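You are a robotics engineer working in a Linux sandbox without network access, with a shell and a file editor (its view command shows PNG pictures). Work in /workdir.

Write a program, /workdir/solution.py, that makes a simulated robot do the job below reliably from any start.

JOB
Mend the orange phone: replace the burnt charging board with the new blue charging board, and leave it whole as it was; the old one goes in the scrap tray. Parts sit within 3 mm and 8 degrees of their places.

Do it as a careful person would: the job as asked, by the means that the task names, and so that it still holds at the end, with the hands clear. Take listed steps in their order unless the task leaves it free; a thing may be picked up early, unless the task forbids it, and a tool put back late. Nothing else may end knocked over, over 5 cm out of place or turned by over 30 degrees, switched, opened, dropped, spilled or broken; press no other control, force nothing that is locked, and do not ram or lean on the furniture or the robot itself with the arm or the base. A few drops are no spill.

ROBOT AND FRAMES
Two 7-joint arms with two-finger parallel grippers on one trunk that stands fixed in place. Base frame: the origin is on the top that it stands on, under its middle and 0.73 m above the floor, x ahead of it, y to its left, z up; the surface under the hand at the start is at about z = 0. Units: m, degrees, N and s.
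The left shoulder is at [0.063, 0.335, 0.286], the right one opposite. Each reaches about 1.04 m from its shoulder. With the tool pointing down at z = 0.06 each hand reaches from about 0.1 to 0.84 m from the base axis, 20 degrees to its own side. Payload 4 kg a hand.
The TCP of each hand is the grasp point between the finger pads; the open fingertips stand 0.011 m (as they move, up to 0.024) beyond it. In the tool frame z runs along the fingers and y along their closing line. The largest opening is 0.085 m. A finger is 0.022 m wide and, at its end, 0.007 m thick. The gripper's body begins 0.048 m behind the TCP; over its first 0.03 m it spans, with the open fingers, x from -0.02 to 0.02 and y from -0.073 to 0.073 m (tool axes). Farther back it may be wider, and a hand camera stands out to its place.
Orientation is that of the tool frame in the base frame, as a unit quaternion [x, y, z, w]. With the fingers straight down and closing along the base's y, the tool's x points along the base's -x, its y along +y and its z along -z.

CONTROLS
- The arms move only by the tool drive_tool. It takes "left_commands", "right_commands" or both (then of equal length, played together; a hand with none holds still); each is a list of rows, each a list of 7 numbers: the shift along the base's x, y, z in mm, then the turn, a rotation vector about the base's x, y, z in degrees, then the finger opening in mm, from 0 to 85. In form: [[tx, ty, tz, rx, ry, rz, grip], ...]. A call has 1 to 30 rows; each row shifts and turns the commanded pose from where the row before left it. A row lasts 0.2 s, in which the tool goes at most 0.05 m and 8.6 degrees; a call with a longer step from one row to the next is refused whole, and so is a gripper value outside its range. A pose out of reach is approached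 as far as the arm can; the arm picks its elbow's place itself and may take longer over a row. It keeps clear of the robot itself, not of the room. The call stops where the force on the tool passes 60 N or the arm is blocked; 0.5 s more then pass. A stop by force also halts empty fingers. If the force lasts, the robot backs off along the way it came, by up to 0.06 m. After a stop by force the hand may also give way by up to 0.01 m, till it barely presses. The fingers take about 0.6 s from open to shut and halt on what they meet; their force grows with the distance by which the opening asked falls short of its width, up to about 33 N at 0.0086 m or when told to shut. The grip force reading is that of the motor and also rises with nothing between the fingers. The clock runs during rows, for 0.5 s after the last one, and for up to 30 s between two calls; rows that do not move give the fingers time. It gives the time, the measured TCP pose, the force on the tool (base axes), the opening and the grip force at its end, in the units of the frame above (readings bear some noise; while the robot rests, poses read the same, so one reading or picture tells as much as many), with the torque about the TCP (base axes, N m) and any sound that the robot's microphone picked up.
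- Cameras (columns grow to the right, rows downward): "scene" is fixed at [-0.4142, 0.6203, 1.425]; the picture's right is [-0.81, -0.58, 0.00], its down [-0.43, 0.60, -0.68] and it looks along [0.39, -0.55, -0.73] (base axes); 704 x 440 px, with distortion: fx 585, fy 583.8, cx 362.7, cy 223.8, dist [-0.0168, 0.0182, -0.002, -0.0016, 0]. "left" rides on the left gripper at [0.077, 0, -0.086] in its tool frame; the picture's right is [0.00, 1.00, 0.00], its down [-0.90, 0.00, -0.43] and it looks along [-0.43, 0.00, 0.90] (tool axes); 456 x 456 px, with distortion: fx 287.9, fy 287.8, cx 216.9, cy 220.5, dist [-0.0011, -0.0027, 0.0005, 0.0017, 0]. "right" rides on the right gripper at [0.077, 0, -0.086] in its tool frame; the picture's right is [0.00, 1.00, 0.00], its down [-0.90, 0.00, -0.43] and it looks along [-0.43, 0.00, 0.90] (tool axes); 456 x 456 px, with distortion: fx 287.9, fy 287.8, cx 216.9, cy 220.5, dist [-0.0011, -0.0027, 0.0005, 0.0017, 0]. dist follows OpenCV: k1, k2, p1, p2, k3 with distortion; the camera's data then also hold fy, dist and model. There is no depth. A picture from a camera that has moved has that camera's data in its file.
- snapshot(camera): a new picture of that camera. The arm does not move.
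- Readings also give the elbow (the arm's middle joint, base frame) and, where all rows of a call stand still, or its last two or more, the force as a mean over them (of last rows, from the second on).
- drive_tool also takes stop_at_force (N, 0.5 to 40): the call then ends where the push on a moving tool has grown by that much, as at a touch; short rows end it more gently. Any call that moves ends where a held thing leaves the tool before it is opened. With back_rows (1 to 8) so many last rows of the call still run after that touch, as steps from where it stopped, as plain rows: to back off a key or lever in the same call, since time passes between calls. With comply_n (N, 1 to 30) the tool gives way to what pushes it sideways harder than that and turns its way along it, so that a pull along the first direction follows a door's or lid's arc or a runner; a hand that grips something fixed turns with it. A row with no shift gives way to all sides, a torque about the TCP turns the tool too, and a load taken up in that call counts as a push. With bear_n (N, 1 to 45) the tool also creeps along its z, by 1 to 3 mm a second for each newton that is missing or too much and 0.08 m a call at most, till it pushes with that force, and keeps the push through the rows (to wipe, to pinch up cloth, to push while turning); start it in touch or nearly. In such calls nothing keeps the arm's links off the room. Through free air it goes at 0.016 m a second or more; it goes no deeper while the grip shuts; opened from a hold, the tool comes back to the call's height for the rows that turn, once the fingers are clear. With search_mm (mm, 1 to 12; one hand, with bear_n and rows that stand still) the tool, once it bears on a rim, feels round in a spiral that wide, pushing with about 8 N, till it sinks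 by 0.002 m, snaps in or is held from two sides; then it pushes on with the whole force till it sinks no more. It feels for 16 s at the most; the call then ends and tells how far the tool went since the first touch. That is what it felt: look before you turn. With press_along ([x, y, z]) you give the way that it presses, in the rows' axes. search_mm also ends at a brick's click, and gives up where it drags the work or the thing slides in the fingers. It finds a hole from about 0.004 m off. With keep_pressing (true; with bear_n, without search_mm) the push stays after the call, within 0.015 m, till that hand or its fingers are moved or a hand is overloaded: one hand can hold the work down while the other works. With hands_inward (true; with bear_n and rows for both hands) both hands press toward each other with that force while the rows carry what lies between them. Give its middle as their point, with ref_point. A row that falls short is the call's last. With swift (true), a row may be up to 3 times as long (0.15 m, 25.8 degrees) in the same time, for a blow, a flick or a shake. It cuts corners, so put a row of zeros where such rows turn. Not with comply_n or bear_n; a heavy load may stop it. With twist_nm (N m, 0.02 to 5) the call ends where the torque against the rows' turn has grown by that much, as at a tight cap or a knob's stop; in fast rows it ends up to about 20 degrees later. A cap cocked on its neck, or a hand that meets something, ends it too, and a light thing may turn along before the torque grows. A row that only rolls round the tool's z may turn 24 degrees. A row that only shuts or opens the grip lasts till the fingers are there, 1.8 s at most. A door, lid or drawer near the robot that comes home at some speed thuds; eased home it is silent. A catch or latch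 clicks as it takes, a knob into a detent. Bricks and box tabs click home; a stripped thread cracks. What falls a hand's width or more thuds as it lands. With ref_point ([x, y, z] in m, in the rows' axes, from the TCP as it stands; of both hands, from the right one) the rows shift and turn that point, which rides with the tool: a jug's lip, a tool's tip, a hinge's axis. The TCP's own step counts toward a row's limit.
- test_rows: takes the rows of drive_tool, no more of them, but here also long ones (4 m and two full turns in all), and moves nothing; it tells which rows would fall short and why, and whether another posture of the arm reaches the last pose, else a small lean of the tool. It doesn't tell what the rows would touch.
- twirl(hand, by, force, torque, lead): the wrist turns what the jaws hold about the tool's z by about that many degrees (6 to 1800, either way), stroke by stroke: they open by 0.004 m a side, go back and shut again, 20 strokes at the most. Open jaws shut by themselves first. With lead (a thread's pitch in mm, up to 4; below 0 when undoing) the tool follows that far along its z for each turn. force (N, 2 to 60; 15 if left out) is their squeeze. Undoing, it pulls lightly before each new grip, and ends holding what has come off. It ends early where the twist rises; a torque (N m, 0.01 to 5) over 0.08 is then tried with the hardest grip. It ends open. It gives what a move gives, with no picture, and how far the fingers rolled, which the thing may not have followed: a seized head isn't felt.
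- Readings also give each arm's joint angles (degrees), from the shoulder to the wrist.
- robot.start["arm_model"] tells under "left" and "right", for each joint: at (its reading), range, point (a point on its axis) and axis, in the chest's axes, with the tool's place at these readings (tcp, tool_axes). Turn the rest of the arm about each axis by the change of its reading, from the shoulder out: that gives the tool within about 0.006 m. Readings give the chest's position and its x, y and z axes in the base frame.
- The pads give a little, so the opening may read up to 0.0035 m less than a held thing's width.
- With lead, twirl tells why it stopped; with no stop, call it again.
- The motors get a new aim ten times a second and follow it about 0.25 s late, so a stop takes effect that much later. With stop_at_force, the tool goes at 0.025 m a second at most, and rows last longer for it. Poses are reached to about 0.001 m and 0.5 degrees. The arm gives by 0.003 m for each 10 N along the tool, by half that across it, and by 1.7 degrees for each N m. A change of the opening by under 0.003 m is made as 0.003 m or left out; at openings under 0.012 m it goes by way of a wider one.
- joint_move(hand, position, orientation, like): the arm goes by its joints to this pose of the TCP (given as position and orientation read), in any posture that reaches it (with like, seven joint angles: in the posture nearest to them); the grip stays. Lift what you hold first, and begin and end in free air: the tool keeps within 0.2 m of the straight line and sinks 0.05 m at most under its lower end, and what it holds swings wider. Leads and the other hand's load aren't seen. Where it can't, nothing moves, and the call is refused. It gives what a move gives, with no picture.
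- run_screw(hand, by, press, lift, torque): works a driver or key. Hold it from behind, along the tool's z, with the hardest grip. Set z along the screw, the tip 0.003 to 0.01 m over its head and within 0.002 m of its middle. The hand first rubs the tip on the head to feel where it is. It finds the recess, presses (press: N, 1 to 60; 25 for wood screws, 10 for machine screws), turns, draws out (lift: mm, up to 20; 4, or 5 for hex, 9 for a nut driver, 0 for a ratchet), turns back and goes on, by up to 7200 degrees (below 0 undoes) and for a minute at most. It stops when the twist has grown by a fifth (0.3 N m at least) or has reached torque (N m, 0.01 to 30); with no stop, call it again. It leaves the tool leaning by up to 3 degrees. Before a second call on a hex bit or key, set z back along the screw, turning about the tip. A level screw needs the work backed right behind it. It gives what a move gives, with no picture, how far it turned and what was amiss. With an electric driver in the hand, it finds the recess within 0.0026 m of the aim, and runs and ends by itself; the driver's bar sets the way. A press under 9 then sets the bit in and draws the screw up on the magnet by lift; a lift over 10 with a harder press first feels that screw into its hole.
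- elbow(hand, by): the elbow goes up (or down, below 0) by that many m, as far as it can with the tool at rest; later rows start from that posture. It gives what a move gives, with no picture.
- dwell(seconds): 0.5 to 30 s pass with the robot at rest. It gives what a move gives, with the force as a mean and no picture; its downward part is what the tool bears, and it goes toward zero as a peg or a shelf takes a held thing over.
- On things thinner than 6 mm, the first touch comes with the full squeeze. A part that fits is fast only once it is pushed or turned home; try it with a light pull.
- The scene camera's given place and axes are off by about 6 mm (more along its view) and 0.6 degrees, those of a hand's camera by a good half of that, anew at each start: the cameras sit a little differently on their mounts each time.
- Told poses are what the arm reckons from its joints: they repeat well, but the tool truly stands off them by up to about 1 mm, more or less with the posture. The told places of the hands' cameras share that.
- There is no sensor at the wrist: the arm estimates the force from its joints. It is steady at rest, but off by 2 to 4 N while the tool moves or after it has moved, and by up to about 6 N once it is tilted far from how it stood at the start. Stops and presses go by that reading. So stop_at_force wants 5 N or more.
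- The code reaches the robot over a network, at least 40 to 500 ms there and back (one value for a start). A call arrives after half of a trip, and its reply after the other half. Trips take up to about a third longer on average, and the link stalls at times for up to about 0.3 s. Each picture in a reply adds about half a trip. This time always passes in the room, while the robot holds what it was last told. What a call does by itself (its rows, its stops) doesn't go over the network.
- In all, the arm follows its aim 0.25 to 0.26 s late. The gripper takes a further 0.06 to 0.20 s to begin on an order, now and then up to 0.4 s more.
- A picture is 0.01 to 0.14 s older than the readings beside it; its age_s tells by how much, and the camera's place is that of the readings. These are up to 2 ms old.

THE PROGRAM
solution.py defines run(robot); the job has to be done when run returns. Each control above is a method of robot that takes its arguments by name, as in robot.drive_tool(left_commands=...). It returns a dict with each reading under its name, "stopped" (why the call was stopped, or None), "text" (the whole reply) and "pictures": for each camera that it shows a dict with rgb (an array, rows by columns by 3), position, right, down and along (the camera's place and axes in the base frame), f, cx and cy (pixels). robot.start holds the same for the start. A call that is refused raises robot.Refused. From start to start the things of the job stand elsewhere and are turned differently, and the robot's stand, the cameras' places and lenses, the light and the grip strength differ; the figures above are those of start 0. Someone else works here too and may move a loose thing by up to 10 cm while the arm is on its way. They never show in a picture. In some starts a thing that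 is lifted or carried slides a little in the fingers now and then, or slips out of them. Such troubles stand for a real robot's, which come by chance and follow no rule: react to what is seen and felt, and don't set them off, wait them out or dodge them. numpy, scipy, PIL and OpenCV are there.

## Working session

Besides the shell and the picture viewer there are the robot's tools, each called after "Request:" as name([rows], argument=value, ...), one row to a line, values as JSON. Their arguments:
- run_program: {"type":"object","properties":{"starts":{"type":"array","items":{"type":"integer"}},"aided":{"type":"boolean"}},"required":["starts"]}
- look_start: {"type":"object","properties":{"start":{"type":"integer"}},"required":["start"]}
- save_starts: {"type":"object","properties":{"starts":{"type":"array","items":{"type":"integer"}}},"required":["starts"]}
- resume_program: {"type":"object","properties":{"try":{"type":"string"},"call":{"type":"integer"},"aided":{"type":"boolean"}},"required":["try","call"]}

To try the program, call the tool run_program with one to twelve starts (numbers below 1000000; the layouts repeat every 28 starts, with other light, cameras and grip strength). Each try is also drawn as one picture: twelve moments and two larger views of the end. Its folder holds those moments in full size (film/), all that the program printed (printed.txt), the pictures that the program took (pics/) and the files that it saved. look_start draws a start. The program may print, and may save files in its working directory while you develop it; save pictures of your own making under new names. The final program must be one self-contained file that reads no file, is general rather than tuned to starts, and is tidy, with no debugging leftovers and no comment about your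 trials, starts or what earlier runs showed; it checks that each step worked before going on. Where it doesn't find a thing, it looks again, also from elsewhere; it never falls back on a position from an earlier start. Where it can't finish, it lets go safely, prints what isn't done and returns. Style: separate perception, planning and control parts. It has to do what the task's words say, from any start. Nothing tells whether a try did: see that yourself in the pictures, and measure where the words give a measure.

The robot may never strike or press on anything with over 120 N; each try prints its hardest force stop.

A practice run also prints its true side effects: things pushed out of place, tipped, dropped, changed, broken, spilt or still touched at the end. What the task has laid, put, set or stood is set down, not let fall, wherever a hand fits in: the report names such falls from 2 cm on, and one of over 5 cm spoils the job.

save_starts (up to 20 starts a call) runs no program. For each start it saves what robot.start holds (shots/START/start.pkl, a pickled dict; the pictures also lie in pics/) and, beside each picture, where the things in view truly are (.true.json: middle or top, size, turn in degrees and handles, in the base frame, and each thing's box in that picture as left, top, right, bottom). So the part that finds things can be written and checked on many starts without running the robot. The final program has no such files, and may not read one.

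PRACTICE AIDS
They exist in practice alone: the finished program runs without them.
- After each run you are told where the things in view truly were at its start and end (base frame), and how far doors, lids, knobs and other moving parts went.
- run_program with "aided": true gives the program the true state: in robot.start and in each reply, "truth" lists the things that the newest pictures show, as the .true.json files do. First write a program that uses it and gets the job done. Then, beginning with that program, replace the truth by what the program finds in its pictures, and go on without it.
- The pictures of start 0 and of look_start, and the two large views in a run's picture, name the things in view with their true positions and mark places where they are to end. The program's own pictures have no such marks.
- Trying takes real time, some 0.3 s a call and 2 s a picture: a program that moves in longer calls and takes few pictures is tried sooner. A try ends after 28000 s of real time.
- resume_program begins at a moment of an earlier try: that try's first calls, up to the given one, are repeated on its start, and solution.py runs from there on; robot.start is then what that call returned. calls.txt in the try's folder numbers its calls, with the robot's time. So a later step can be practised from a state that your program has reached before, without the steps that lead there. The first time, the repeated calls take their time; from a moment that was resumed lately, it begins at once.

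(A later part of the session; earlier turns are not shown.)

```bash
cd /workdir && cat src/d_plan.py src/e_control.py
```

```text
# ----------------------------------------------------------------------------
# Planning: how each part is held, and where it goes
# ----------------------------------------------------------------------------

CARRY_HEIGHT = 44           # of a carried part's underside; clears the open phone and all on the mat
HOVER_HEIGHT = 52           # of the empty fingertips; clears the closed phone
SURVEY_HEIGHT = 250
TRANSIT_HEIGHT = 340        # clears the standing leaflets
HEADINGS = (-130, 120)      # what the left wrist can turn to


@dataclass(frozen=True, eq=False)
class Part:
    shape: Shape
    seat: tuple             # its origin in the phone's frame
    tips: tuple             # where the fingertips take it, in its own frame
    width: float            # between the pads
    play: float             # extra opening while the fingers go round it
    engaged: float          # this near above its seat it can only be inside its guides
    heading: float = 0      # of the hand, against the part
    lean: float = 0
    snap: tuple = None      # where it is pressed home, if it is a snap fit

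    @property
    def name(self):
        return self.shape.name

    @property
    def grasp(self):
        """The tool's pose in the part's frame."""
        return tool_pose(self.tips, self.heading, self.lean) @ make_pose((0, 0, -finger_reach(self.width)))

    @property
    def hold_leeway(self):
        """Between the pads a part can only slide along them and swing about their closing line."""
        return (0.5, 3, 2, 5, 0.5, 0.4) if self.heading else (3, 0.5, 2, 0.5, 5, 0.4)

    def seat_in(self, phone):
        return phone @ make_pose(self.seat)


def board_part(shape):
    """A board is taken by its socket. The lean keeps the wrist off the other arm's base."""
    return Part(shape, (-48.2, 0, 26), (-2.4, 5.8, 4.3), 13.9, 7, 3.5, heading=90, lean=3.5)


COVER_PART = Part(COVER, (0, 0, 26), (0, 0, 4), 56, 11, 2.3, snap=(0, 0, 16))
BATTERY_PART = Part(BATTERY, (15, 0, 27.4), (0, 0, 4), 42, 10, 1.8)
SPEAKER_PART = Part(SPEAKER, (-31, 0, 26), (2, 0, 5.5), 42, 10, 3, snap=(3, 0, 12.3))
BURNT_PART, NEW_PART = board_part(BURNT_BOARD), board_part(NEW_BOARD)
IN_THE_WAY = (COVER_PART, BATTERY_PART, SPEAKER_PART)


def heading_of(tool):
    """The tool's heading, unwrapped so that turns between two headings never wind the wrist up."""
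    return (yaw_of(tool) + 200) % 360 - 200


def plan_grasp(part, pose):
    """The tool's pose on a part; the other way round where the wrist cannot turn that far."""
    grasp = pose @ part.grasp
    if HEADINGS[0] <= heading_of(grasp) <= HEADINGS[1]:
        return grasp
    tips = make_pose(part.tips)
    return pose @ tips @ make_pose(turn=(0, 0, 180)) @ inverse(tips) @ part.grasp


def levelled(pose, z=None):
    return flat_pose(*pose[:2, 3], pose[2, 3] if z is None else z, yaw_of(pose))


def lowest_point(shape, pose):
    return min(transform(pose, [(x, y, box[4]) for box in shape.boxes
                                for x in box[:2] for y in box[2:4]])[:, 2])


def lookouts(centre, height):
    """Tool poses from which the camera looks down on the table round a point."""
    for offset in ((0, 0), (-40, 70), (30, -70), (-60, -20)):
        yield tool_pose((*(np.array(centre) + offset), height), 0, -15)


def choose_spot(part, phone, top, bare, others):
    """A pose on the bare mat with room for a part, the fingers round it and the camera above.

    The others are (shape, pose) pairs of the low things known to lie about.
    """
    known = np.zeros(bare.shape, bool)
    near_known = np.zeros(bare.shape, bool)
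    for shape, pose in others:
        outside = (np.abs(transform(inverse(pose), top.points)[..., :2]) - shape.high[:2]).max(axis=-1)
        known |= outside < 3
        near_known |= outside < 35

    def clearance(free, pose, x0, x1, y0, y1):
        """For each cell, the least room round a rectangle that is drawn about it in a pose's axes."""
        room = top.cell * cv2.distanceTransform(np.pad(np.uint8(free), 1), cv2.DIST_L2, 5)[1:-1, 1:-1]
        corners = np.array([(x0, y0), (x1, y0), (x1, y1), (x0, y1)]) @ pose[:2, :2].T / top.cell
        kernel = cv2.fillConvexPoly(np.zeros((61, 61), np.uint8), np.int32(30.5 + corners[:, ::-1]), 1)
        return cv2.erode(room, kernel)

    (x0, y0, _), (x1, y1, _) = part.shape.low, part.shape.high
    fingers = (part.width + part.play) / 2 + 9
    distance = np.linalg.norm(top.points - phone[:3, 3], axis=-1)
    spots = []
    for turn in (0,) if part.heading else (0, 30, -30, 60, -60, 90, -90):
        pose = phone @ make_pose(turn=(0, 0, turn))
        hand = pose @ part.grasp
        room = np.minimum.reduce([clearance(bare & ~known, pose, x0, x1, y0, y1),
                                  clearance(bare & ~known, hand, -12, 12, -fingers, fingers),
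                                  clearance(bare | near_known, hand, 0, 65, -25, 25)])
        merits = np.where(room > 4, np.minimum(room, 18) - 0.02 * distance - 6 * bool(turn), -np.inf)
        best = np.unravel_index(merits.argmax(), merits.shape)
        if np.isfinite(merits[best]):
            spots.append((merits[best], flat_pose(*top.points[best], yaw_of(pose))))
    return max(spots, key=lambda spot: spot[0])[1] if spots else None


# ----------------------------------------------------------------------------
# Control: the arm
# ----------------------------------------------------------------------------

TOUCH_FORCE = 6
PRESS_FORCE = 42


class Mishap(Failure):
    """A step that went wrong in a way that another go may mend."""


class Arm:
    """An arm with its gripper and hand camera. The aim is the pose last commanded."""

    def __init__(self, robot, side):
        self.robot, self.side = robot, side
        self._read(robot.start)
        self.aim, self.width = self.pose, min(self.opening, 85)
        self.camera = inverse(self.pose) @ told_pose(robot.start["pictures"][side])
        self.mount = Mount()
        self.snaps = 0

    def _read(self, reply):
        turn = Rotation.from_quat(reply[f"{self.side}_orientation"]).as_rotvec(degrees=True)
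        self.pose = make_pose(1000 * np.array(reply[f"{self.side}_position"]), turn)
        self.force = np.array(reply[f"{self.side}_ft_force"])
        self.opening = 1000 * reply[f"{self.side}_opening"]

    def _drive(self, steps, guard=None):
        """Run the steps, and tell whether they all ran."""
        options = {"stop_at_force": guard} if guard else {}
        for first in range(0, len(steps), 30):
            some = steps[first:first + 30]
            options[f"{self.side}_commands"] = [[*map(float, step), float(self.width)] for step in some]
            reply = self.robot.drive_tool(**options)
            self._read(reply)
            self.snaps += "snap" in reply["text"]
            if reply["stopped"] or "out of reach" in reply["text"]:
                self.aim = self.pose
                return False
            for step in some:
                self.aim = advanced(self.aim, step)
        return True

    def move(self, goal, pace=25, guard=None):
        """Go straight to a pose, at a pace in mm a row, and tell whether nothing stopped the move."""
        if abs(heading_of(goal) - heading_of(self.aim)) > 150:
            halfway = tool_pose((goal[:3, 3] + self.aim[:3, 3]) / 2,
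                                (heading_of(goal) + heading_of(self.aim)) / 2)
            if not self.move(halfway, pace, guard):
                return False
        distance, angle = gap(goal, self.aim)
        count = int(max(1, np.ceil(distance / pace), np.ceil(angle / 8)))
        rest = [] if guard else [np.zeros(6)] * 2
        return self._drive([difference(goal, self.aim) / count] * count + rest, guard)

    def reach(self, goal, pace=25):
        """Go to a pose through free air, and make sure of getting there."""
        for _ in range(2):
            self.move(goal, pace)
            distance, angle = gap(goal, self.pose)
            if distance < 3 and angle < 2:
                return
            self.aim = self.pose
        raise Mishap("the hand did not get where it was sent")

    def settle(self, goal):
        """Go to a pose close by, and work off what friction in the joints leaves over."""
        self.reach(goal, pace=6)
        for _ in range(3):
            distance, angle = gap(goal, self.pose)
            if distance < 0.4 and angle < 0.3:
                break
            self.move(advanced(self.aim, 0.8 * difference(goal, self.pose)))

    def rise(self, z, pace=10):
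        if self.pose[2, 3] < z - 2:
            self.reach(at_height(self.aim, z), pace)

    def travel(self, goal, pace=25):
        """Go up, across and down to a pose."""
        self.rise(goal[2, 3])
        if self.pose[2, 3] > goal[2, 3] + 5:
            self.reach(at_height(goal, self.pose[2, 3]), pace)
        self.reach(goal, pace)

    def lower(self, depth):
        """Go down by a depth at most, and tell whether the hand touched something on the way."""
        before = self.force[2]
        finished = self.move(shifted(self.aim, z=-depth), pace=1.5, guard=TOUCH_FORCE)
        return not finished or self.force[2] - before > TOUCH_FORCE

    def press(self):
        """Push straight down, harder and harder, until a catch snaps; then ease off."""
        touching, resting, snaps = self.aim, self.force.copy(), self.snaps
        for _ in range(14):
            load = self.force - resting
            if self.snaps > snaps or load[2] > PRESS_FORCE:
                break
            self.move(shifted(self.aim, *np.clip(0.25 * load[:2], -2, 2), -3.5), pace=2)
        self.move(touching, pace=5)
        return self.snaps > snaps

    def set_fingers(self, width):
        if width != self.width:
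            self.width = width
            self._drive([np.zeros(6)] * 3)

    def look(self):
        picture = self.robot.snapshot(camera=self.side)["pictures"][self.side]
        return View(picture, self.pose @ self.camera, self.mount, [Solid(self.pose, finger_boxes(self.opening))])
```

```bash
cd /workdir && cat src/f_job.py src/z_hook.py; cat build.sh; cat tmp/dev.py
```

```text
# ----------------------------------------------------------------------------
# Control: the repair
# ----------------------------------------------------------------------------

SURE = 0.55                 # the least merit of a sighting that is believed
ATTEMPTS = 6


def believable(sighting):
    return sighting is not None and merit(sighting) > SURE


class Repair:
    def __init__(self, robot):
        self.robot = robot
        self.arm = Arm(robot, "left")
        self.phone = None
        self.places = {}            # where each loose thing's shape was last known to be
        self.held = None            # the part in the fingers
        self.hold = None            # its pose in the tool frame
        self.mat = None             # the last top view of the table, and its bare cells

    @property
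    def table(self):
        return self.phone[2, 3]

    def hiders(self, shape):
        """The solids that may stand between the camera and a shape."""
        places = {**self.places, OPEN_PHONE: self.phone}
        if self.held:
            places[self.held.shape] = self.arm.pose @ self.hold
        return [Solid(pose, other.boxes) for other, pose in places.items() if other is not shape]

    # Finding things ---------------------------------------------------------

    def find_phone(self):
        other = Arm(self.robot, "right")
        other.rise(400, pace=25)
        other.move(at_height(shifted(other.aim, *((250, -680) - other.aim[:2, 3])), 400))
        picture = self.robot.start["pictures"]["scene"]
        hint = search(CLOSED_PHONE, View(picture, told_pose(picture), Mount()), (300, 0), 500, 0)
        points = [(220, y) for y in (-150, 150, -300)]
        if believable(hint):
            points.insert(0, hint.pose[:2, 3] * (1, 0.55))
        self.arm.rise(TRANSIT_HEIGHT + 20, pace=25)
        for point in points:
            self.arm.move(tool_pose((*point, TRANSIT_HEIGHT), 0, -15))
            sighting = search(CLOSED_PHONE, self.arm.look(), point, 300, 0, leeway=LYING_ANYHOW)
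            if believable(sighting):
                self.phone = levelled(sighting.pose, 0)
                return
        raise Failure("the phone is nowhere to be seen")

    def measure_phone(self):
        """Look at the phone from all round and touch it: that places it and the hand camera."""
        arm, views, poses = self.arm, [], []
        for point, heading in (((40, 20, 180), 0), ((0, 0, 125), -65), ((0, 0, 125), 80),
                               ((0, 0, 125), 0), ((-15, 0, 90), 0)):
            arm.move(self.phone @ tool_pose(point, heading))
            view = arm.look()
            sighting = search(CLOSED_PHONE, view, self.phone[:2, 3], 30, 0, leeway=LYING_ANYHOW)
            if believable(sighting):
                views.append(view)
                poses.append(sighting.pose)
        if len(views) < 4:
            raise Mishap("the phone does not show clearly from close by")
        arm.set_fingers(0)
        arm.reach(self.phone @ tool_pose((0, 0, CLOSED_PHONE.face + finger_reach(0) + 10), 0))
        if not arm.lower(20):
            raise Mishap("the phone was not felt where it was seen")
        table = arm.pose[2, 3] - finger_reach(0) - CLOSED_PHONE.face
        sighting = calibrate(CLOSED_PHONE, at_height(self.phone, table), views, poses)
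        if not believable(sighting):
            raise Mishap("the views of the phone do not agree")
        self.phone = sighting.pose
        self.places = {part.shape: part.seat_in(self.phone) for part in (*IN_THE_WAY, BURNT_PART)}

    def survey(self):
        """Views of the whole work place, each from somewhere else."""
        for lookout in lookouts(self.phone[:2, 3] * (1, 0.55), self.table + SURVEY_HEIGHT):
            self.arm.rise(self.table + HOVER_HEIGHT + 25)
            if not self.held:
                self.arm.width = 85
            self.arm.move(lookout)
            yield self.arm.look()

    def search_view(self, shape, view, centre, half, bases):
        sightings = [search(shape, view, centre, half, self.table + base, self.hiders(shape),
                            LYING_FLAT if shape is TRAY else LYING_ANYHOW) for base in bases]
        best = max(filter(None, sightings), key=merit, default=None)
        return best.pose if believable(best) else None

    def find(self, shape):
        """Search the work place for a thing, on the table and on top of other things."""
        for view in self.survey():
            pose = self.search_view(shape, view, view.camera[:2, 3], 280, (0,) if shape is TRAY else (0, 14, 30))
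            if pose is not None:
                self.places[shape] = pose
                return pose
        raise Failure(f"the {shape.name} is nowhere to be seen")

    def find_room(self, part):
        """Look the mat over, and choose where to lay a part."""
        for view in self.survey():
            self.mat = bare_surface(view, self.phone)
            for shape, base in ((TRAY, 0), (NEW_BOARD, 14)):
                pose = self.search_view(shape, view, view.camera[:2, 3], 280, (base,))
                if pose is not None:
                    self.places[shape] = pose
            spot = self.free_spot(part)
            if spot is not None:
                return spot
        raise Failure(f"there is no room on the mat for the {part.name}")

    def free_spot(self, part):
        others = [(shape, pose) for shape, pose in self.places.items() if shape is not part.shape]
        return choose_spot(part, self.phone, *self.mat, others + [(OPEN_PHONE, self.phone)])

    def hover_pose(self, part, pose):
        return at_height(plan_grasp(part, levelled(pose)), self.table + HOVER_HEIGHT + finger_reach(part.width))

    def inspect(self, part, guess):
        """Measure a part from two views close above where it should be; None if it is not about there."""
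        arm, shape, hiders = self.arm, part.shape, self.hiders(part.shape)
        hover = self.hover_pose(part, guess)
        arm.rise(hover[2, 3])
        arm.width = part.width + part.play + 15
        arm.travel(shifted(hover, 15, 35, 15))
        views = [arm.look()]
        sighting = fit(shape, guess, views, LYING_ANYHOW, hiders)
        pose = sighting.pose if merit(sighting) > 0.75 else self.search_view(
            shape, views[0], guess[:2, 3], 120, (guess[2, 3] - self.table,))
        if pose is None:
            return None
        arm.reach(self.hover_pose(part, pose))
        views.append(arm.look())
        sighting = fit(shape, pose, views, LYING_ANYHOW, hiders, reaches=(10, 6, 4, 2.5, 2))
        if not believable(assess(shape, sighting.pose, views[1:], hiders)):
            return None
        pose = sighting.pose
        if tilt_of(pose) < 3:
            pose = levelled(pose, self.table if abs(pose[2, 3] - self.table) < 1.5 else None)
        self.places[shape] = pose
        return pose

    def locate(self, part):
        """Where a part lies now, with the hand hovering over it."""
        pose = self.inspect(part, self.places[part.shape]) if part.shape in self.places else None
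        if pose is None:
            pose = self.inspect(part, self.find(part.shape))
        if pose is None:
            raise Mishap(f"the {part.name} is not where it was seen")
        return pose

    def is_seated(self, part, pose):
        offset = inverse(part.seat_in(self.phone)) @ pose
        return (np.hypot(*offset[:2, 3]) < 2 and offset[2, 3] < 1.8
                and abs(yaw_of(offset)) < 3 and tilt_of(offset) < 3)

    # Handling parts ---------------------------------------------------------

    def check_hold(self):
        part = self.held
        if abs(self.arm.opening - part.width) > 4:
            fallen = self.arm.pose @ self.hold
            self.places[part.shape] = levelled(fallen, self.table)
            if self.arm.opening < 3:
                self.held = None
            raise Mishap(f"the {part.name} is not properly in the fingers")

    def carry(self, goal, pace=15):
        """Move the held part to a pose."""
        self.arm.move(goal @ inverse(self.hold), pace)
        self.check_hold()
        self.arm.reach(goal @ inverse(self.hold)) if gap(self.arm.pose @ self.hold, goal)[0] > 3 else None

    def measure_hold(self):
        """See how the held part sits in the fingers, and return the view."""
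        part, view = self.held, self.arm.look()
        guess, hiders = self.arm.pose @ self.hold, self.hiders(self.held.shape)
        sighting = fit(part.shape, guess, [view], part.hold_leeway, hiders, reaches=(4, 2.5, 2))
        if sighting.score < 0.75:
            tool = self.arm.pose
            starts = [tool @ make_pose((slide, 0, 0)) @ make_pose((0, 0, 18), (0, swing, 0))
                      @ make_pose((0, 0, -18)) @ self.hold for slide in (-6, 0, 6) for swing in (-12, 0, 12)]
            sighting = max([sighting] + [fit(part.shape, start, [view], 2 * np.array(part.hold_leeway), hiders,
                                             reaches=(10, 6, 4, 2.5, 2)) for start in starts],
                           key=lambda other: other.score)
        if sighting.score > 0.45:
            self.hold = inverse(self.arm.pose) @ sighting.pose
        return view

    def pick(self, part, pose):
        """Take a part that the hand hovers over, and lift it to the carrying height."""
        arm, grasp = self.arm, plan_grasp(part, pose)
        arm.width = part.width + part.play
        above = part.shape.high[2] - part.tips[2] + 4
        arm.settle(shifted(grasp, z=above))
        if arm.lower(above) and arm.pose[2, 3] > grasp[2, 3] + 1.5:
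            raise Mishap(f"a finger met something beside the {part.name}")
        arm.set_fingers(0)
        if abs(arm.opening - part.width) > 2.5:
            arm.set_fingers(part.width + part.play)
            raise Mishap(f"the fingers missed the {part.name}")
        self.held, self.hold = part, inverse(grasp) @ pose
        self.hold[(0, 2), 3] = (inverse(arm.pose) @ pose)[(0, 2), 3]
        self.lift()

    def lift(self):
        low = lowest_point(self.held.shape, self.arm.pose @ self.hold)
        goal = shifted(self.arm.aim, z=max(0, self.table + CARRY_HEIGHT - low))
        self.arm.move(goal, pace=3)
        self.check_hold()
        if self.arm.pose[2, 3] < goal[2, 3] - 3:
            raise Mishap(f"the {self.held.name} does not come up")

    def release(self):
        part, self.held = self.held, None
        self.places[part.shape] = self.arm.pose @ self.hold
        self.arm.set_fingers(part.width + part.play)
        self.arm.rise(self.table + HOVER_HEIGHT + finger_reach(part.width), pace=6)

    def set_down(self, spot, highest=3):
        """Lower the held part onto a spot until it rests there, and let go of it."""
        part = self.held
        self.carry(at_height(spot, self.table + CARRY_HEIGHT))
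        self.arm.lower(CARRY_HEIGHT + 8)
        self.check_hold()
        if lowest_point(part.shape, self.arm.pose @ self.hold) > self.table + highest:
            self.places[part.shape] = self.arm.pose @ self.hold
            self.lift()
            raise Mishap(f"something lies where the {part.name} was to go")
        self.release()

    def insert(self):
        """Bring the held part into its guides in the phone, and let go of it."""
        arm, part = self.arm, self.held
        self.carry(at_height(part.seat_in(self.phone), self.table + CARRY_HEIGHT))
        for along, across in ((0, 0), (0, 0), (1.5, 0), (-1.5, 0), (0, 1.2), (0, -1.2)):
            view = self.measure_hold()
            if gap(self.hold, inverse(part.grasp))[1] > 8:
                raise Mishap(f"the {part.name} sits askew in the fingers")
            sighting = fit(OPEN_PHONE, self.phone, [view], (0.7, 0.7, 0.3, 0.05, 0.05, 0.2),
                           self.hiders(OPEN_PHONE), reaches=(3, 2))
            seat = part.seat_in(sighting.pose if sighting.score > SURE else self.phone)
            goal = seat @ inverse(self.hold) @ make_pose((along, across, 0))
            arm.settle(shifted(goal, z=14))
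            arm.lower(14 + 8)
            self.check_hold()
            if arm.pose[2, 3] - goal[2, 3] < part.engaged:
                self.release()
                return
            self.lift()
        raise Mishap(f"the {part.name} does not go into its place")

    def press_home(self, part):
        """Press a snap fit with the closed fingers, and tell whether it is home."""
        arm = self.arm
        point = transform(part.seat_in(self.phone), part.snap) + (0, 0, finger_reach(0))
        arm.set_fingers(0)
        arm.travel(tool_pose(point + (0, 0, 8), yaw_of(self.phone)))
        arm.lower(16)
        if arm.pose[2, 3] - point[2] > part.engaged:
            return False
        snapped = arm.press()
        arm.rise(point[2] + 6)
        if snapped:
            return True
        arm.lower(14)
        return arm.pose[2, 3] - point[2] < 0.5

    def put_aside(self):
        """Lay down whatever is in the fingers."""
        if self.held:
            self.lift()
            spot = self.free_spot(self.held)
            if spot is None:
                raise Failure(f"there is no room on the mat for the {self.held.name}")
            self.set_down(spot, highest=8)

    # The steps --------------------------------------------------------------

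    def fetch(self, part):
        """Pick a part up from wherever it is."""
        seat = part.seat_in(self.phone)
        if part is BURNT_PART and self.is_seated(part, self.places.get(part.shape, np.eye(4))):
            self.arm.width = part.width + part.play
            self.arm.travel(self.hover_pose(part, seat))
            self.pick(part, seat)
        else:
            pose = self.locate(part)
            self.pick(part, seat if self.is_seated(part, pose) else pose)

    def take_out(self, part):
        spot = self.find_room(part)
        self.fetch(part)
        self.measure_hold()
        self.set_down(spot)
        if self.locate(part)[2, 3] > self.table + 20:
            raise Mishap(f"the {part.name} is not out of the phone")

    def scrap(self, part):
        self.find(TRAY)
        self.fetch(part)
        for _ in range(3):
            tray = self.places[TRAY]
            self.carry(flat_pose(*tray[:2, 3], self.table + CARRY_HEIGHT, yaw_of(self.phone)))
            seen = self.search_view(TRAY, self.arm.look(), tray[:2, 3], 120, (0,))
            self.places[TRAY] = self.find(TRAY) if seen is None else seen
            if np.linalg.norm(self.places[TRAY][:2, 3] - tray[:2, 3]) < 8:
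                break
        self.set_down(flat_pose(*self.places[TRAY][:2, 3], self.table, yaw_of(self.phone)), highest=10)
        pose = self.locate(part)
        if np.any(np.abs(transform(inverse(self.find(TRAY)), pose[:3, 3])) > (35, 25, 12)):
            raise Mishap(f"the {part.name} is not in the tray")

    def put_in(self, part):
        pose = self.locate(part)
        if not self.is_seated(part, pose):
            self.pick(part, pose)
            self.insert()
        if part.snap and not self.press_home(part):
            raise Mishap(f"the {part.name} has not snapped home")
        if not self.is_seated(part, self.locate(part)):
            raise Mishap(f"the {part.name} does not sit in its place")
        self.places[part.shape] = part.seat_in(self.phone)

    def steps(self):
        """The job as (description, action, arguments)."""
        return ([("find the phone", self.find_phone, ()), ("measure the phone", self.measure_phone, ())]
                + [(f"take out the {part.name}", self.take_out, (part,)) for part in IN_THE_WAY]
                + [(f"put the {BURNT_PART.name} in the tray", self.scrap, (BURNT_PART,))]
                + [(f"put in the {part.name}", self.put_in, (part,)) for part in (NEW_PART, *IN_THE_WAY[::-1])])

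    def persist(self, action, arguments):
        for attempt in range(1, ATTEMPTS + 1):
            try:
                self.put_aside()
                return action(*arguments)
            except Mishap as mishap:
                if attempt == ATTEMPTS:
                    raise
                print(f"Trying again: {mishap}.")

    def withdraw(self):
        """Let go safely and take the hand well clear."""
        try:
            self.put_aside()
        except Failure:
            if self.held:
                self.arm.lower(self.arm.pose[2, 3])
                self.release()
        self.arm.move(at_height(self.arm.aim, max(self.arm.pose[2, 3], 180)))


def run(robot):
    repair = Repair(robot)
    steps = repair.steps()
    try:
        while steps:
            _, action, arguments = steps[0]
            repair.persist(action, arguments)
            steps.pop(0)
        print("The phone is mended.")
    except (Failure, robot.Refused) as failure:
        print(f"Stopped: {failure}. Not done: {'; '.join(step[0] for step in steps)}.")
    repair.withdraw()


# ---- development hook (not part of the final program) ----
import pickle as _pk, sys as _sys
np.set_printoptions(precision=2, suppress=True, linewidth=200)
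_S = {"n": 0, "calls": 0, "repair": None}
_log = open("log.txt", "w", buffering=1)
def _L(*a): print(*a, file=_log)
def _pp(T): return None if T is None else np.r_[T[:3, 3], Rotation.from_matrix(T[:3, :3]).as_euler('ZYX', degrees=True)]
def _stack():
    f, out = _sys._getframe(2), []
    while f:
        if f.f_code.co_name not in ('run', 'persist', '_w', '<module>', '_drive') and f.f_code.co_filename == _stack.__code__.co_filename: out.append(f.f_code.co_name)
        f = f.f_back
    return '/'.join(out[::-1])
def _look(self):
    r = self.robot.snapshot(camera=self.side); picture = r["pictures"][self.side]; _S["calls"] += 1
    R = _S["repair"]; _S["n"] += 1
    _pk.dump(dict(pic=picture, told=self.pose @ self.camera, tool=self.pose, opening=self.opening, truth=r.get("truth"), tag=_stack(), mount=self.mount.error,
                  phone=R.phone, places={k.name: v for k, v in R.places.items()}, held=R.held and R.held.name, hold=R.hold, step=_S.get("step")), open(f"v{_S['n']:03d}.pkl", "wb"))
    _L(f"  VIEW {_S['n']} call {_S['calls']} {_stack()}")
    return View(picture, self.pose @ self.camera, self.mount, [Solid(self.pose, finger_boxes(self.opening))])
Arm.look = _look
_read0 = Arm._read
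def _read(self, reply):
    _read0(self, reply)
    extra = [l for l in reply["text"].split("\n") if not l.startswith(("left_", "right_", "chest", "clock", "left joints", "right joints", "stopped"))]
    if hasattr(self, "aim"):
        _S["calls"] += 1
        _L(f"    {_S['calls']} t{reply['clock']:.0f} {_stack()} p{self.pose[:3,3].round(1)} h{heading_of(self.pose):.1f} F{self.force} o{self.opening:.1f}", (reply["stopped"] or "").replace("(left hand): the force on the tool changed by as much as was asked", "F"), extra or "")
Arm._read = _read
def _wrap(name, show):
    f = getattr(Repair, name)
    def _w(self, *a, **k):
        _S["repair"] = self
        if name == "persist": _S["step"] = (a[0].__name__, a[1] and a[1][0].name); _L("STEP", *_S["step"])
        try: out = f(self, *a, **k)
        except Failure as e:
            if not getattr(e, "told", 0): e.told = 1; _L("  !! FAIL", name, e)
            raise
        if show: _L("  >>", name, show(self, a, out))
        return out
    setattr(Repair, name, _w)
_wrap("persist", None)
for _n in ("take_out", "scrap", "put_in", "put_aside"): _wrap(_n, None)
_wrap("measure_phone", lambda s, a, o: (_pp(s.phone), _pp(s.arm.mount.error)))
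_wrap("inspect", lambda s, a, o: (a[0].name, _pp(o), "seat", None if o is None else _pp(inverse(a[0].seat_in(s.phone)) @ o)))
_wrap("search_view", lambda s, a, o: (a[0].name, _pp(o)))
_wrap("free_spot", lambda s, a, o: (a[0].name, _pp(o)))
_wrap("measure_hold", lambda s, a, o: (s.held.name, _pp(s.held.grasp @ s.hold)))
_wrap("release", None)
_wrap("press_home", lambda s, a, o: o)
_merit0 = believable
def believable(s):
    _L("     merit", None if s is None else (round(s.score, 2), round(s.seen, 2)), _stack().split('/')[-1]); return _merit0(s)
cd /workdir; if [ "$1" = final ]; then cat src/[a-f]_*.py > solution.py; else cat src/[a-f]_*.py src/z_hook.py > solution.py; fi; python -m py_compile solution.py && python -m pyflakes solution.py 2>/dev/null; wc -l solution.py
import sys,glob,pickle,time,os
os.chdir('/workdir')
for f in sorted(glob.glob('src/[a-e]_*.py')): exec(compile(open(f).read(),f,'exec'))
np.set_printoptions(precision=2,suppress=True,linewidth=170)
NOM=make_pose((77,0,-86),(-20.0,-19.97,88.42))
def load(f,mount,opening=None):
    d=pickle.load(open(f,'rb'))
    if isinstance(d,dict):
        v=View(d['pic'],d['told'],mount,[Solid(d['tool'],finger_boxes(d['opening']))]); v.tool=d['tool']; v.truth=d.get('truth'); v.rgb=d['pic']['rgb']; v.d=d
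    else:
        pic,tp,tq,truth=d
        T=make_pose(np.array(tp)*1000,Rotation.from_quat(tq).as_rotvec(degrees=True))
        v=View(pic,T@NOM,mount,[Solid(T,finger_boxes(85 if opening is None else opening))]); v.tool=T; v.truth=truth; v.rgb=pic['rgb']
    v.name=f; return v
def pp(T): return np.r_[T[:3,3],Rotation.from_matrix(T[:3,:3]).as_euler('ZYX',degrees=True)]
def truth(v,key):
    for t in v.truth or []:
        if key in t['name'] and 'centre' in t: return np.r_[np.array(t['centre'])*1000,t['yaw']]
def draw(v,items,S=2,crop=None,hiders=(),mask=False):
    im=cv2.resize(np.ascontiguousarray(v.rgb[...,::-1]),None,fx=S,fy=S,interpolation=cv2.INTER_CUBIC)
    if mask:
        for s in v.hiders:
            for b in s.boxes:
                P=np.array([(x,y,z) for x in b[:2] for y in b[2:4] for z in b[4:]])
                u=((v.project(transform(s.pose,P))+.5)*S).astype(np.int32); cv2.polylines(im,[cv2.convexHull(u)],True,(255,255,0),1)
    for shape,pose in items:
        m=EdgeMatch(v,shape,pose,2,hiders); u=v.project(transform(pose,m.points)); r=np.full(len(u),9.); r[m.found]=abs(m.misses(pose))
        for a,e in zip(u,r): cv2.circle(im,tuple(np.round((a+.5)*S-.5).astype(int).tolist()),1,(0,255,0) if e<0.7 else (0,255,255) if e<3 else (255,0,255),-1)
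    if crop is not None:
        x,y,h=crop; x=int(np.clip(x,h,v.size[0]-h)); y=int(np.clip(y,h,v.size[1]-h)); im=im[int((y-h)*S):int((y+h)*S),int((x-h)*S):int((x+h)*S)].copy()
    cv2.putText(im,'/'.join(v.name.split('/')[-2:])[-38:-4],(3,14),0,0.45,(0,255,255),1)
    return im
def sheet(ims,cols,out='tmp/a.png'):
    h=max(i.shape[0] for i in ims); w=max(i.shape[1] for i in ims)
    ims=[cv2.copyMakeBorder(i,0,h-i.shape[0],0,w-i.shape[1],0) for i in ims]
    while len(ims)%cols: ims.append(np.zeros_like(ims[0]))
    cv2.imwrite(out,np.vstack([np.hstack(ims[i:i+cols]) for i in range(0,len(ims),cols)]))
def mh(m): return np.r_[m.error[:3,3],Rotation.from_matrix(m.error[:3,:3]).as_rotvec(degrees=True)]

def cal(vs,shape=None,z=0):
    shape=shape or CLOSED_PHONE
    ps=[search(shape,v,(195,-275),30,0,leeway=LYING_ANYHOW).pose for v in vs]
    return calibrate(shape,flat_pose(195,-275,z,0),vs,ps)
```

```bash
cd /workdir && for s in 3 12; do echo == $s; grep -v "^    [0-9]" runs/013_start$s/log.txt | cut -c1-200 | head -120; done
```

```text
== 3
STEP find_phone ()
     merit (np.float64(0.77), np.float64(0.88)) find_phone
  VIEW 1 call 6 find_phone
     merit (np.float64(0.85), np.float64(1.0)) find_phone
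STEP _w ()
  VIEW 2 call 8 measure_phone
     merit (np.float64(0.93), np.float64(1.0)) measure_phone
  VIEW 3 call 10 measure_phone
     merit (np.float64(0.97), np.float64(0.89)) measure_phone
  VIEW 4 call 12 measure_phone
     merit (np.float64(0.96), np.float64(0.88)) measure_phone
  VIEW 5 call 14 measure_phone
     merit (np.float64(0.97), np.float64(1.0)) measure_phone
  VIEW 6 call 16 measure_phone
     merit (np.float64(0.89), np.float64(0.95)) measure_phone
     merit (np.float64(0.91), np.float64(0.95)) measure_phone
  >> measure_phone (array([ 195.51, -275.85,   -0.32,   -0.59,    0.03,   -0.  ]), array([ 1.52, -3.55,  5.36,  0.21, -0.07, -0.21]))
STEP _w back cover
  VIEW 7 call 22 take_out/find_room/survey
     merit (np.float64(0.56), np.float64(0.62)) search_view
  >> search_view ('scrap tray', array([ 392.04, -225.13,   -0.31,   87.31,    0.01,   -0.01]))
     merit (np.float64(0.95), np.float64(0.94)) search_view
  >> search_view ('new charging board', array([ 280.3 , -170.94,   12.72,   17.42,   -0.49,   -0.87]))
  >> free_spot ('back cover', array([201.51, -92.85,  -0.32,  -0.59,   0.  ,   0.  ]))
  VIEW 8 call 25 take_out/fetch/locate/inspect
  VIEW 9 call 27 take_out/fetch/locate/inspect
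     merit (np.float64(0.98), np.float64(1.0)) inspect
  >> inspect ('back cover', array([ 195.57, -275.74,   25.85,   -0.59,    0.  ,    0.  ]), 'seat', array([ 0.04,  0.11,  0.18, -0.01, -0.03,  0.  ]))
  VIEW 10 call 35 take_out/measure_hold
  >> measure_hold ('back cover', array([ 0.13, -0.06,  0.08, -0.17,  0.2 , -0.3 ]))
  VIEW 11 call 42 take_out/locate/inspect
  VIEW 12 call 44 take_out/locate/inspect
     merit (np.float64(0.97), np.float64(1.0)) inspect
  >> inspect ('back cover', array([201.88, -93.87,  -0.32,  -0.65,   0.  ,   0.  ]), 'seat', array([  4.51, 182.04, -25.98,  -0.06,  -0.03,   0.  ]))
STEP _w battery
  VIEW 13 call 47 take_out/find_room/survey
     merit (np.float64(0.57), np.float64(1.0)) search_view
  >> search_view ('scrap tray', array([ 109.93, -166.03,   -0.24,  -37.01,    0.06,   -0.03]))
     merit (np.float64(0.95), np.float64(0.94)) search_view
  >> search_view ('new charging board', array([ 280.16, -170.56,   12.76,   17.25,    0.55,   -0.84]))
  >> free_spot ('battery', array([ 216.51, -182.85,   -0.32,   -0.59,    0.  ,    0.  ]))
  VIEW 14 call 50 take_out/fetch/locate/inspect
  VIEW 15 call 52 take_out/fetch/locate/inspect
     merit (np.float64(0.97), np.float64(1.0)) inspect
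  >> inspect ('battery', array([ 210.51, -275.72,   27.14,   -0.4 ,    0.  ,    0.  ]), 'seat', array([-0.02,  0.28,  0.07,  0.19, -0.03,  0.  ]))
  VIEW 16 call 60 take_out/measure_hold
  >> measure_hold ('battery', array([-0.59,  0.07,  0.01,  0.14,  0.96,  0.11]))
  VIEW 17 call 68 take_out/locate/inspect
  VIEW 18 call 70 take_out/locate/inspect
     merit (np.float64(0.98), np.float64(1.0)) inspect
  >> inspect ('battery', array([ 217.82, -183.59,   -0.32,   -0.73,    0.  ,    0.  ]), 'seat', array([  6.37,  92.48, -27.38,  -0.15,  -0.03,   0.  ]))
STEP _w speaker module
  VIEW 19 call 73 take_out/find_room/survey
     merit (np.float64(0.64), np.float64(1.0)) search_view
  >> search_view ('scrap tray', array([ 107.52, -166.1 ,   -0.66,  146.03,    0.2 ,   -0.09]))
     merit (np.float64(0.93), np.float64(0.94)) search_view
  >> search_view ('new charging board', array([ 280.29, -170.9 ,   12.63,   17.52,    0.04,   -0.95]))
  >> free_spot ('speaker module', array([300.51, -35.85,  -0.32, -90.59,   0.  ,   0.  ]))
  VIEW 20 call 76 take_out/fetch/locate/inspect
  VIEW 21 call 78 take_out/fetch/locate/inspect
     merit (np.float64(0.97), np.float64(1.0)) inspect
  >> inspect ('speaker module', array([ 164.31, -275.66,   25.14,   -0.36,    0.  ,    0.  ]), 'seat', array([-0.21, -0.13, -0.55,  0.23, -0.03,  0.  ]))
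  VIEW 22 call 86 take_out/measure_hold
  >> measure_hold ('speaker module', array([ 0.37, -0.01, -0.92,  0.01, -0.45,  0.12]))
  VIEW 23 call 94 take_out/locate/inspect
     merit (np.float64(0.37), np.float64(0.92)) search_view
  >> search_view ('speaker module', None)
  >> inspect ('speaker module', None, 'seat', None)
  VIEW 24 call 96 take_out/locate/find/survey
     merit (np.float64(0.79), np.float64(1.0)) search_view
  >> search_view ('speaker module', array([303.43, -35.26,  -4.24, -89.76,   2.67,  -0.72]))
  VIEW 25 call 99 take_out/locate/inspect
     merit (np.float64(0.41), np.float64(0.92)) search_view
  >> search_view ('speaker module', None)
  >> inspect ('speaker module', None, 'seat', None)
  !! FAIL take_out the speaker module is not where it was seen
  VIEW 26 call 101 take_out/find_room/survey
     merit (np.float64(0.56), np.float64(1.0)) search_view
  >> search_view ('scrap tray', array([ 110.92, -165.99,   -0.3 ,  -37.04,   -0.01,   -0.02]))
     merit (np.float64(0.94), np.float64(0.94)) search_view
  >> search_view ('new charging board', array([ 281.08, -170.67,   12.97,   17.37,    0.81,   -0.93]))
  >> free_spot ('speaker module', array([105.51, -59.85,  -0.32,  -0.59,   0.  ,   0.  ]))
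  VIEW 27 call 104 take_out/fetch/locate/inspect
     merit (np.float64(0.44), np.float64(0.91)) search_view
  >> search_view ('speaker module', None)
  >> inspect ('speaker module', None, 'seat', None)
  VIEW 28 call 106 take_out/fetch/locate/find/survey
     merit (np.float64(0.77), np.float64(1.0)) search_view
  >> search_view ('speaker module', array([303.43, -34.79,  -2.49, -90.44,   1.08,   0.54]))
  VIEW 29 call 109 take_out/fetch/locate/inspect
     merit (np.float64(0.34), np.float64(0.92)) search_view
  >> search_view ('speaker module', None)
  >> inspect ('speaker module', None, 'seat', None)
  !! FAIL take_out the speaker module is not where it was seen
  VIEW 30 call 111 take_out/find_room/survey
     merit (np.float64(0.76), np.float64(1.0)) search_view
  >> search_view ('scrap tray', array([ 108.44, -168.15,   -0.6 ,  142.74,    0.  ,   -0.17]))
     merit (np.float64(0.94), np.float64(0.94)) search_view
  >> search_view ('new charging board', array([ 280.76, -170.71,   12.13,   17.31,   -0.1 ,   -1.36]))
  >> free_spot ('speaker module', array([105.51, -62.85,  -0.32,  -0.59,   0.  ,   0.  ]))
  VIEW 31 call 114 take_out/fetch/locate/inspect
     merit (np.float64(0.43), np.float64(0.92)) search_view
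  >> search_view ('speaker module', None)
  >> inspect ('speaker module', None, 'seat', None)
  VIEW 32 call 116 take_out/fetch/locate/find/survey
     merit (np.float64(0.78), np.float64(1.0)) search_view
  >> search_view ('speaker module', array([304.01, -34.99,  -3.83, -89.79,   1.12,  -0.49]))
  VIEW 33 call 119 take_out/fetch/locate/inspect
     merit (np.float64(0.45), np.float64(0.92)) search_view
  >> search_view ('speaker module', None)
  >> inspect ('speaker module', None, 'seat', None)
  !! FAIL take_out the speaker module is not where it was seen
  VIEW 34 call 121 take_out/find_room/survey
     merit (np.float64(0.78), np.float64(1.0)) search_view
  >> search_view ('scrap tray', array([ 108.89, -168.08,   -0.6 ,  -37.09,    0.01,    0.18]))
     merit (np.float64(0.95), np.float64(0.94)) search_view
  >> search_view ('new charging board', array([ 281.13, -170.17,   12.23,   17.44,   -0.6 ,   -1.36]))
  >> free_spot ('speaker module', array([105.51, -62.85,  -0.32,  -0.59,   0.  ,   0.  ]))
  VIEW 35 call 124 take_out/fetch/locate/inspect
     merit (np.float64(0.37), np.float64(0.92)) search_view
== 12
STEP find_phone ()
     merit (np.float64(0.83), np.float64(0.87)) find_phone
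  VIEW 1 call 6 find_phone
     merit (np.float64(0.81), np.float64(1.0)) find_phone
STEP _w ()
  VIEW 2 call 8 measure_phone
     merit (np.float64(0.92), np.float64(1.0)) measure_phone
  VIEW 3 call 10 measure_phone
     merit (np.float64(0.97), np.float64(0.89)) measure_phone
  VIEW 4 call 12 measure_phone
     merit (np.float64(0.97), np.float64(0.88)) measure_phone
  VIEW 5 call 14 measure_phone
     merit (np.float64(0.97), np.float64(1.0)) measure_phone
  VIEW 6 call 16 measure_phone
     merit (np.float64(0.41), np.float64(0.95)) measure_phone
     merit (np.float64(0.94), np.float64(0.94)) measure_phone
  >> measure_phone (array([ 195.39, -274.91,   -0.03,    0.14,    0.04,   -0.01]), array([-3.89,  2.11,  8.22, -0.35,  0.23,  0.36]))
STEP _w back cover
  VIEW 7 call 22 take_out/find_room/survey
     merit (np.float64(0.66), np.float64(1.0)) search_view
  >> search_view ('scrap tray', array([ 319.48, -195.9 ,   -0.36,  120.26,   -0.14,    0.04]))
     merit (np.float64(0.96), np.float64(0.86)) search_view
  >> search_view ('new charging board', array([ 208.15, -168.03,   12.18,  -18.55,   -0.75,   -0.4 ]))
  >> free_spot ('back cover', array([168.39, -91.91,  -0.03,   0.14,   0.  ,   0.  ]))
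  VIEW 8 call 25 take_out/fetch/locate/inspect
  VIEW 9 call 27 take_out/fetch/locate/inspect
     merit (np.float64(0.97), np.float64(1.0)) inspect
  >> inspect ('back cover', array([ 195.53, -274.92,   26.23,    0.23,    0.  ,    0.  ]), 'seat', array([ 0.12, -0.02,  0.26,  0.08, -0.04,  0.01]))
  VIEW 10 call 32 take_out/measure_hold
  >> measure_hold ('back cover', array([ 0.37,  0.11,  0.45, -0.  , -0.23, -0.05]))
  VIEW 11 call 40 take_out/locate/inspect
  VIEW 12 call 42 take_out/locate/inspect
     merit (np.float64(0.97), np.float64(1.0)) inspect
  >> inspect ('back cover', array([168.81, -90.79,  -0.03,   0.2 ,   0.  ,   0.  ]), 'seat', array([-26.11, 184.18, -25.98,   0.06,  -0.04,   0.01]))
STEP _w battery
  VIEW 13 call 45 take_out/find_room/survey
     merit (np.float64(0.69), np.float64(1.0)) search_view
  >> search_view ('scrap tray', array([ 319.85, -195.85,   -0.31,  120.29,   -0.13,    0.03]))
     merit (np.float64(0.97), np.float64(0.86)) search_view
  >> search_view ('new charging board', array([ 208.58, -167.9 ,   13.27,  -18.55,   -0.69,   -0.4 ]))
  >> free_spot ('battery', array([ 135.39, -175.91,   -0.03,    0.14,    0.  ,    0.  ]))
  VIEW 14 call 48 take_out/fetch/locate/inspect
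  VIEW 15 call 50 take_out/fetch/locate/inspect
     merit (np.float64(0.93), np.float64(1.0)) inspect
  >> inspect ('battery', array([ 210.64, -274.72,   27.71,    0.06,    0.  ,    0.  ]), 'seat', array([ 0.23,  0.14,  0.35, -0.08, -0.04,  0.01]))
  VIEW 16 call 58 take_out/measure_hold
  >> measure_hold ('battery', array([-0.6 ,  0.1 , -0.71, -0.08,  0.18, -0.45]))
  VIEW 17 call 66 take_out/locate/inspect
  VIEW 18 call 68 take_out/locate/inspect
     merit (np.float64(0.97), np.float64(1.0)) inspect
  >> inspect ('battery', array([ 134.87, -175.51,   -0.03,    0.51,    0.  ,    0.  ]), 'seat', array([-75.27,  99.56, -27.42,   0.36,  -0.04,   0.01]))
STEP _w speaker module
  VIEW 19 call 71 take_out/find_room/survey
     merit (np.float64(0.64), np.float64(1.0)) search_view
  >> search_view ('scrap tray', array([ 319.3 , -195.65,   -0.33,  -60.05,    0.1 ,   -0.03]))
     merit (np.float64(0.97), np.float64(0.86)) search_view
  >> search_view ('new charging board', array([ 207.81, -167.6 ,   12.18,  -18.82,   -0.64,   -0.15]))
  >> free_spot ('speaker module', array([279.39, -91.91,  -0.03,   0.14,   0.  ,   0.  ]))
  VIEW 20 call 74 take_out/fetch/locate/inspect
     merit (np.float64(0.58), np.float64(0.78)) search_view
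  >> search_view ('speaker module', array([ 202.82, -272.96,   23.97,    1.18,   -0.52,   -2.09]))
  VIEW 21 call 76 take_out/fetch/locate/inspect
     merit (np.float64(0.42), np.float64(0.81)) inspect
  >> inspect ('speaker module', None, 'seat', None)
  VIEW 22 call 79 take_out/fetch/locate/find/survey
     merit (np.float64(0.63), np.float64(0.95)) search_view
  >> search_view ('speaker module', array([148.11, -90.32,  28.82,  94.22,  12.84,   8.17]))
  VIEW 23 call 82 take_out/fetch/locate/inspect
     merit (np.float64(0.47), np.float64(0.96)) search_view
  >> search_view ('speaker module', None)
  >> inspect ('speaker module', None, 'seat', None)
  !! FAIL take_out the speaker module is not where it was seen
  VIEW 24 call 84 take_out/find_room/survey
     merit (np.float64(0.64), np.float64(1.0)) search_view
  >> search_view ('scrap tray', array([ 319.19, -195.15,   -0.33,  120.27,   -0.12,    0.05]))
     merit (np.float64(0.97), np.float64(0.86)) search_view
  >> search_view ('new charging board', array([ 208.03, -167.29,   12.3 ,  -18.64,   -0.64,    0.04]))
  >> free_spot ('speaker module', array([279.39, -91.91,  -0.03,   0.14,   0.  ,   0.  ]))
  VIEW 25 call 87 take_out/fetch/locate/inspect
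     merit (np.float64(0.5), np.float64(0.96)) search_view
  >> search_view ('speaker module', None)
  >> inspect ('speaker module', None, 'seat', None)
  VIEW 26 call 89 take_out/fetch/locate/find/survey
     merit (np.float64(0.64), np.float64(0.95)) search_view
  >> search_view ('speaker module', array([147.83, -90.35,  28.65,  94.12,  12.36,   8.09]))
  VIEW 27 call 92 take_out/fetch/locate/inspect
     merit (np.float64(0.57), np.float64(0.95)) search_view
  >> search_view ('speaker module', array([168.03, -78.69,  27.75, -92.01,  -7.37,  -3.19]))
  VIEW 28 call 95 take_out/fetch/locate/inspect
     merit (np.float64(0.03), np.float64(1.0)) inspect
  >> inspect ('speaker module', None, 'seat', None)
  !! FAIL take_out the speaker module is not where it was seen
  VIEW 29 call 98 take_out/find_room/survey
     merit (np.float64(0.68), np.float64(1.0)) search_view
  >> search_view ('scrap tray', array([ 319.54, -195.85,   -0.31,  -59.52,    0.14,   -0.03]))
     merit (np.float64(0.96), np.float64(0.86)) search_view
  >> search_view ('new charging board', array([ 208.34, -167.99,   12.98,  -18.57,   -1.71,   -0.06]))
  >> free_spot ('speaker module', array([279.39, -91.91,  -0.03,   0.14,   0.  ,   0.  ]))
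  VIEW 30 call 101 take_out/fetch/locate/inspect
     merit (np.float64(0.54), np.float64(0.83)) search_view
  >> search_view ('speaker module', None)
  >> inspect ('speaker module', None, 'seat', None)
  VIEW 31 call 103 take_out/fetch/locate/find/survey
     merit (np.float64(0.62), np.float64(0.95)) search_view
  >> search_view ('speaker module', array([148.18, -90.58,  29.52,  94.4 ,  12.42,   7.92]))
  VIEW 32 call 106 take_out/fetch/locate/inspect
     merit (np.float64(0.51), np.float64(0.96)) search_view
  >> search_view ('speaker module', None)
  >> inspect ('speaker module', None, 'seat', None)
  !! FAIL take_out the speaker module is not where it was seen
  VIEW 33 call 108 take_out/find_room/survey
     merit (np.float64(0.67), np.float64(1.0)) search_view
  >> search_view ('scrap tray', array([ 319.06, -195.65,   -0.38,  -59.78,    0.13,   -0.04]))
     merit (np.float64(0.95), np.float64(0.86)) search_view
  >> search_view ('new charging board', array([ 207.71, -167.76,   12.58,  -18.39,   -1.71,    0.04]))
  >> free_spot ('speaker module', array([279.39, -91.91,  -0.03,   0.14,   0.  ,   0.  ]))
  VIEW 34 call 111 take_out/fetch/locate/inspect
     merit (np.float64(0.54), np.float64(0.95)) search_view
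  >> search_view ('speaker module', None)
  >> inspect ('speaker module', None, 'seat', None)
```

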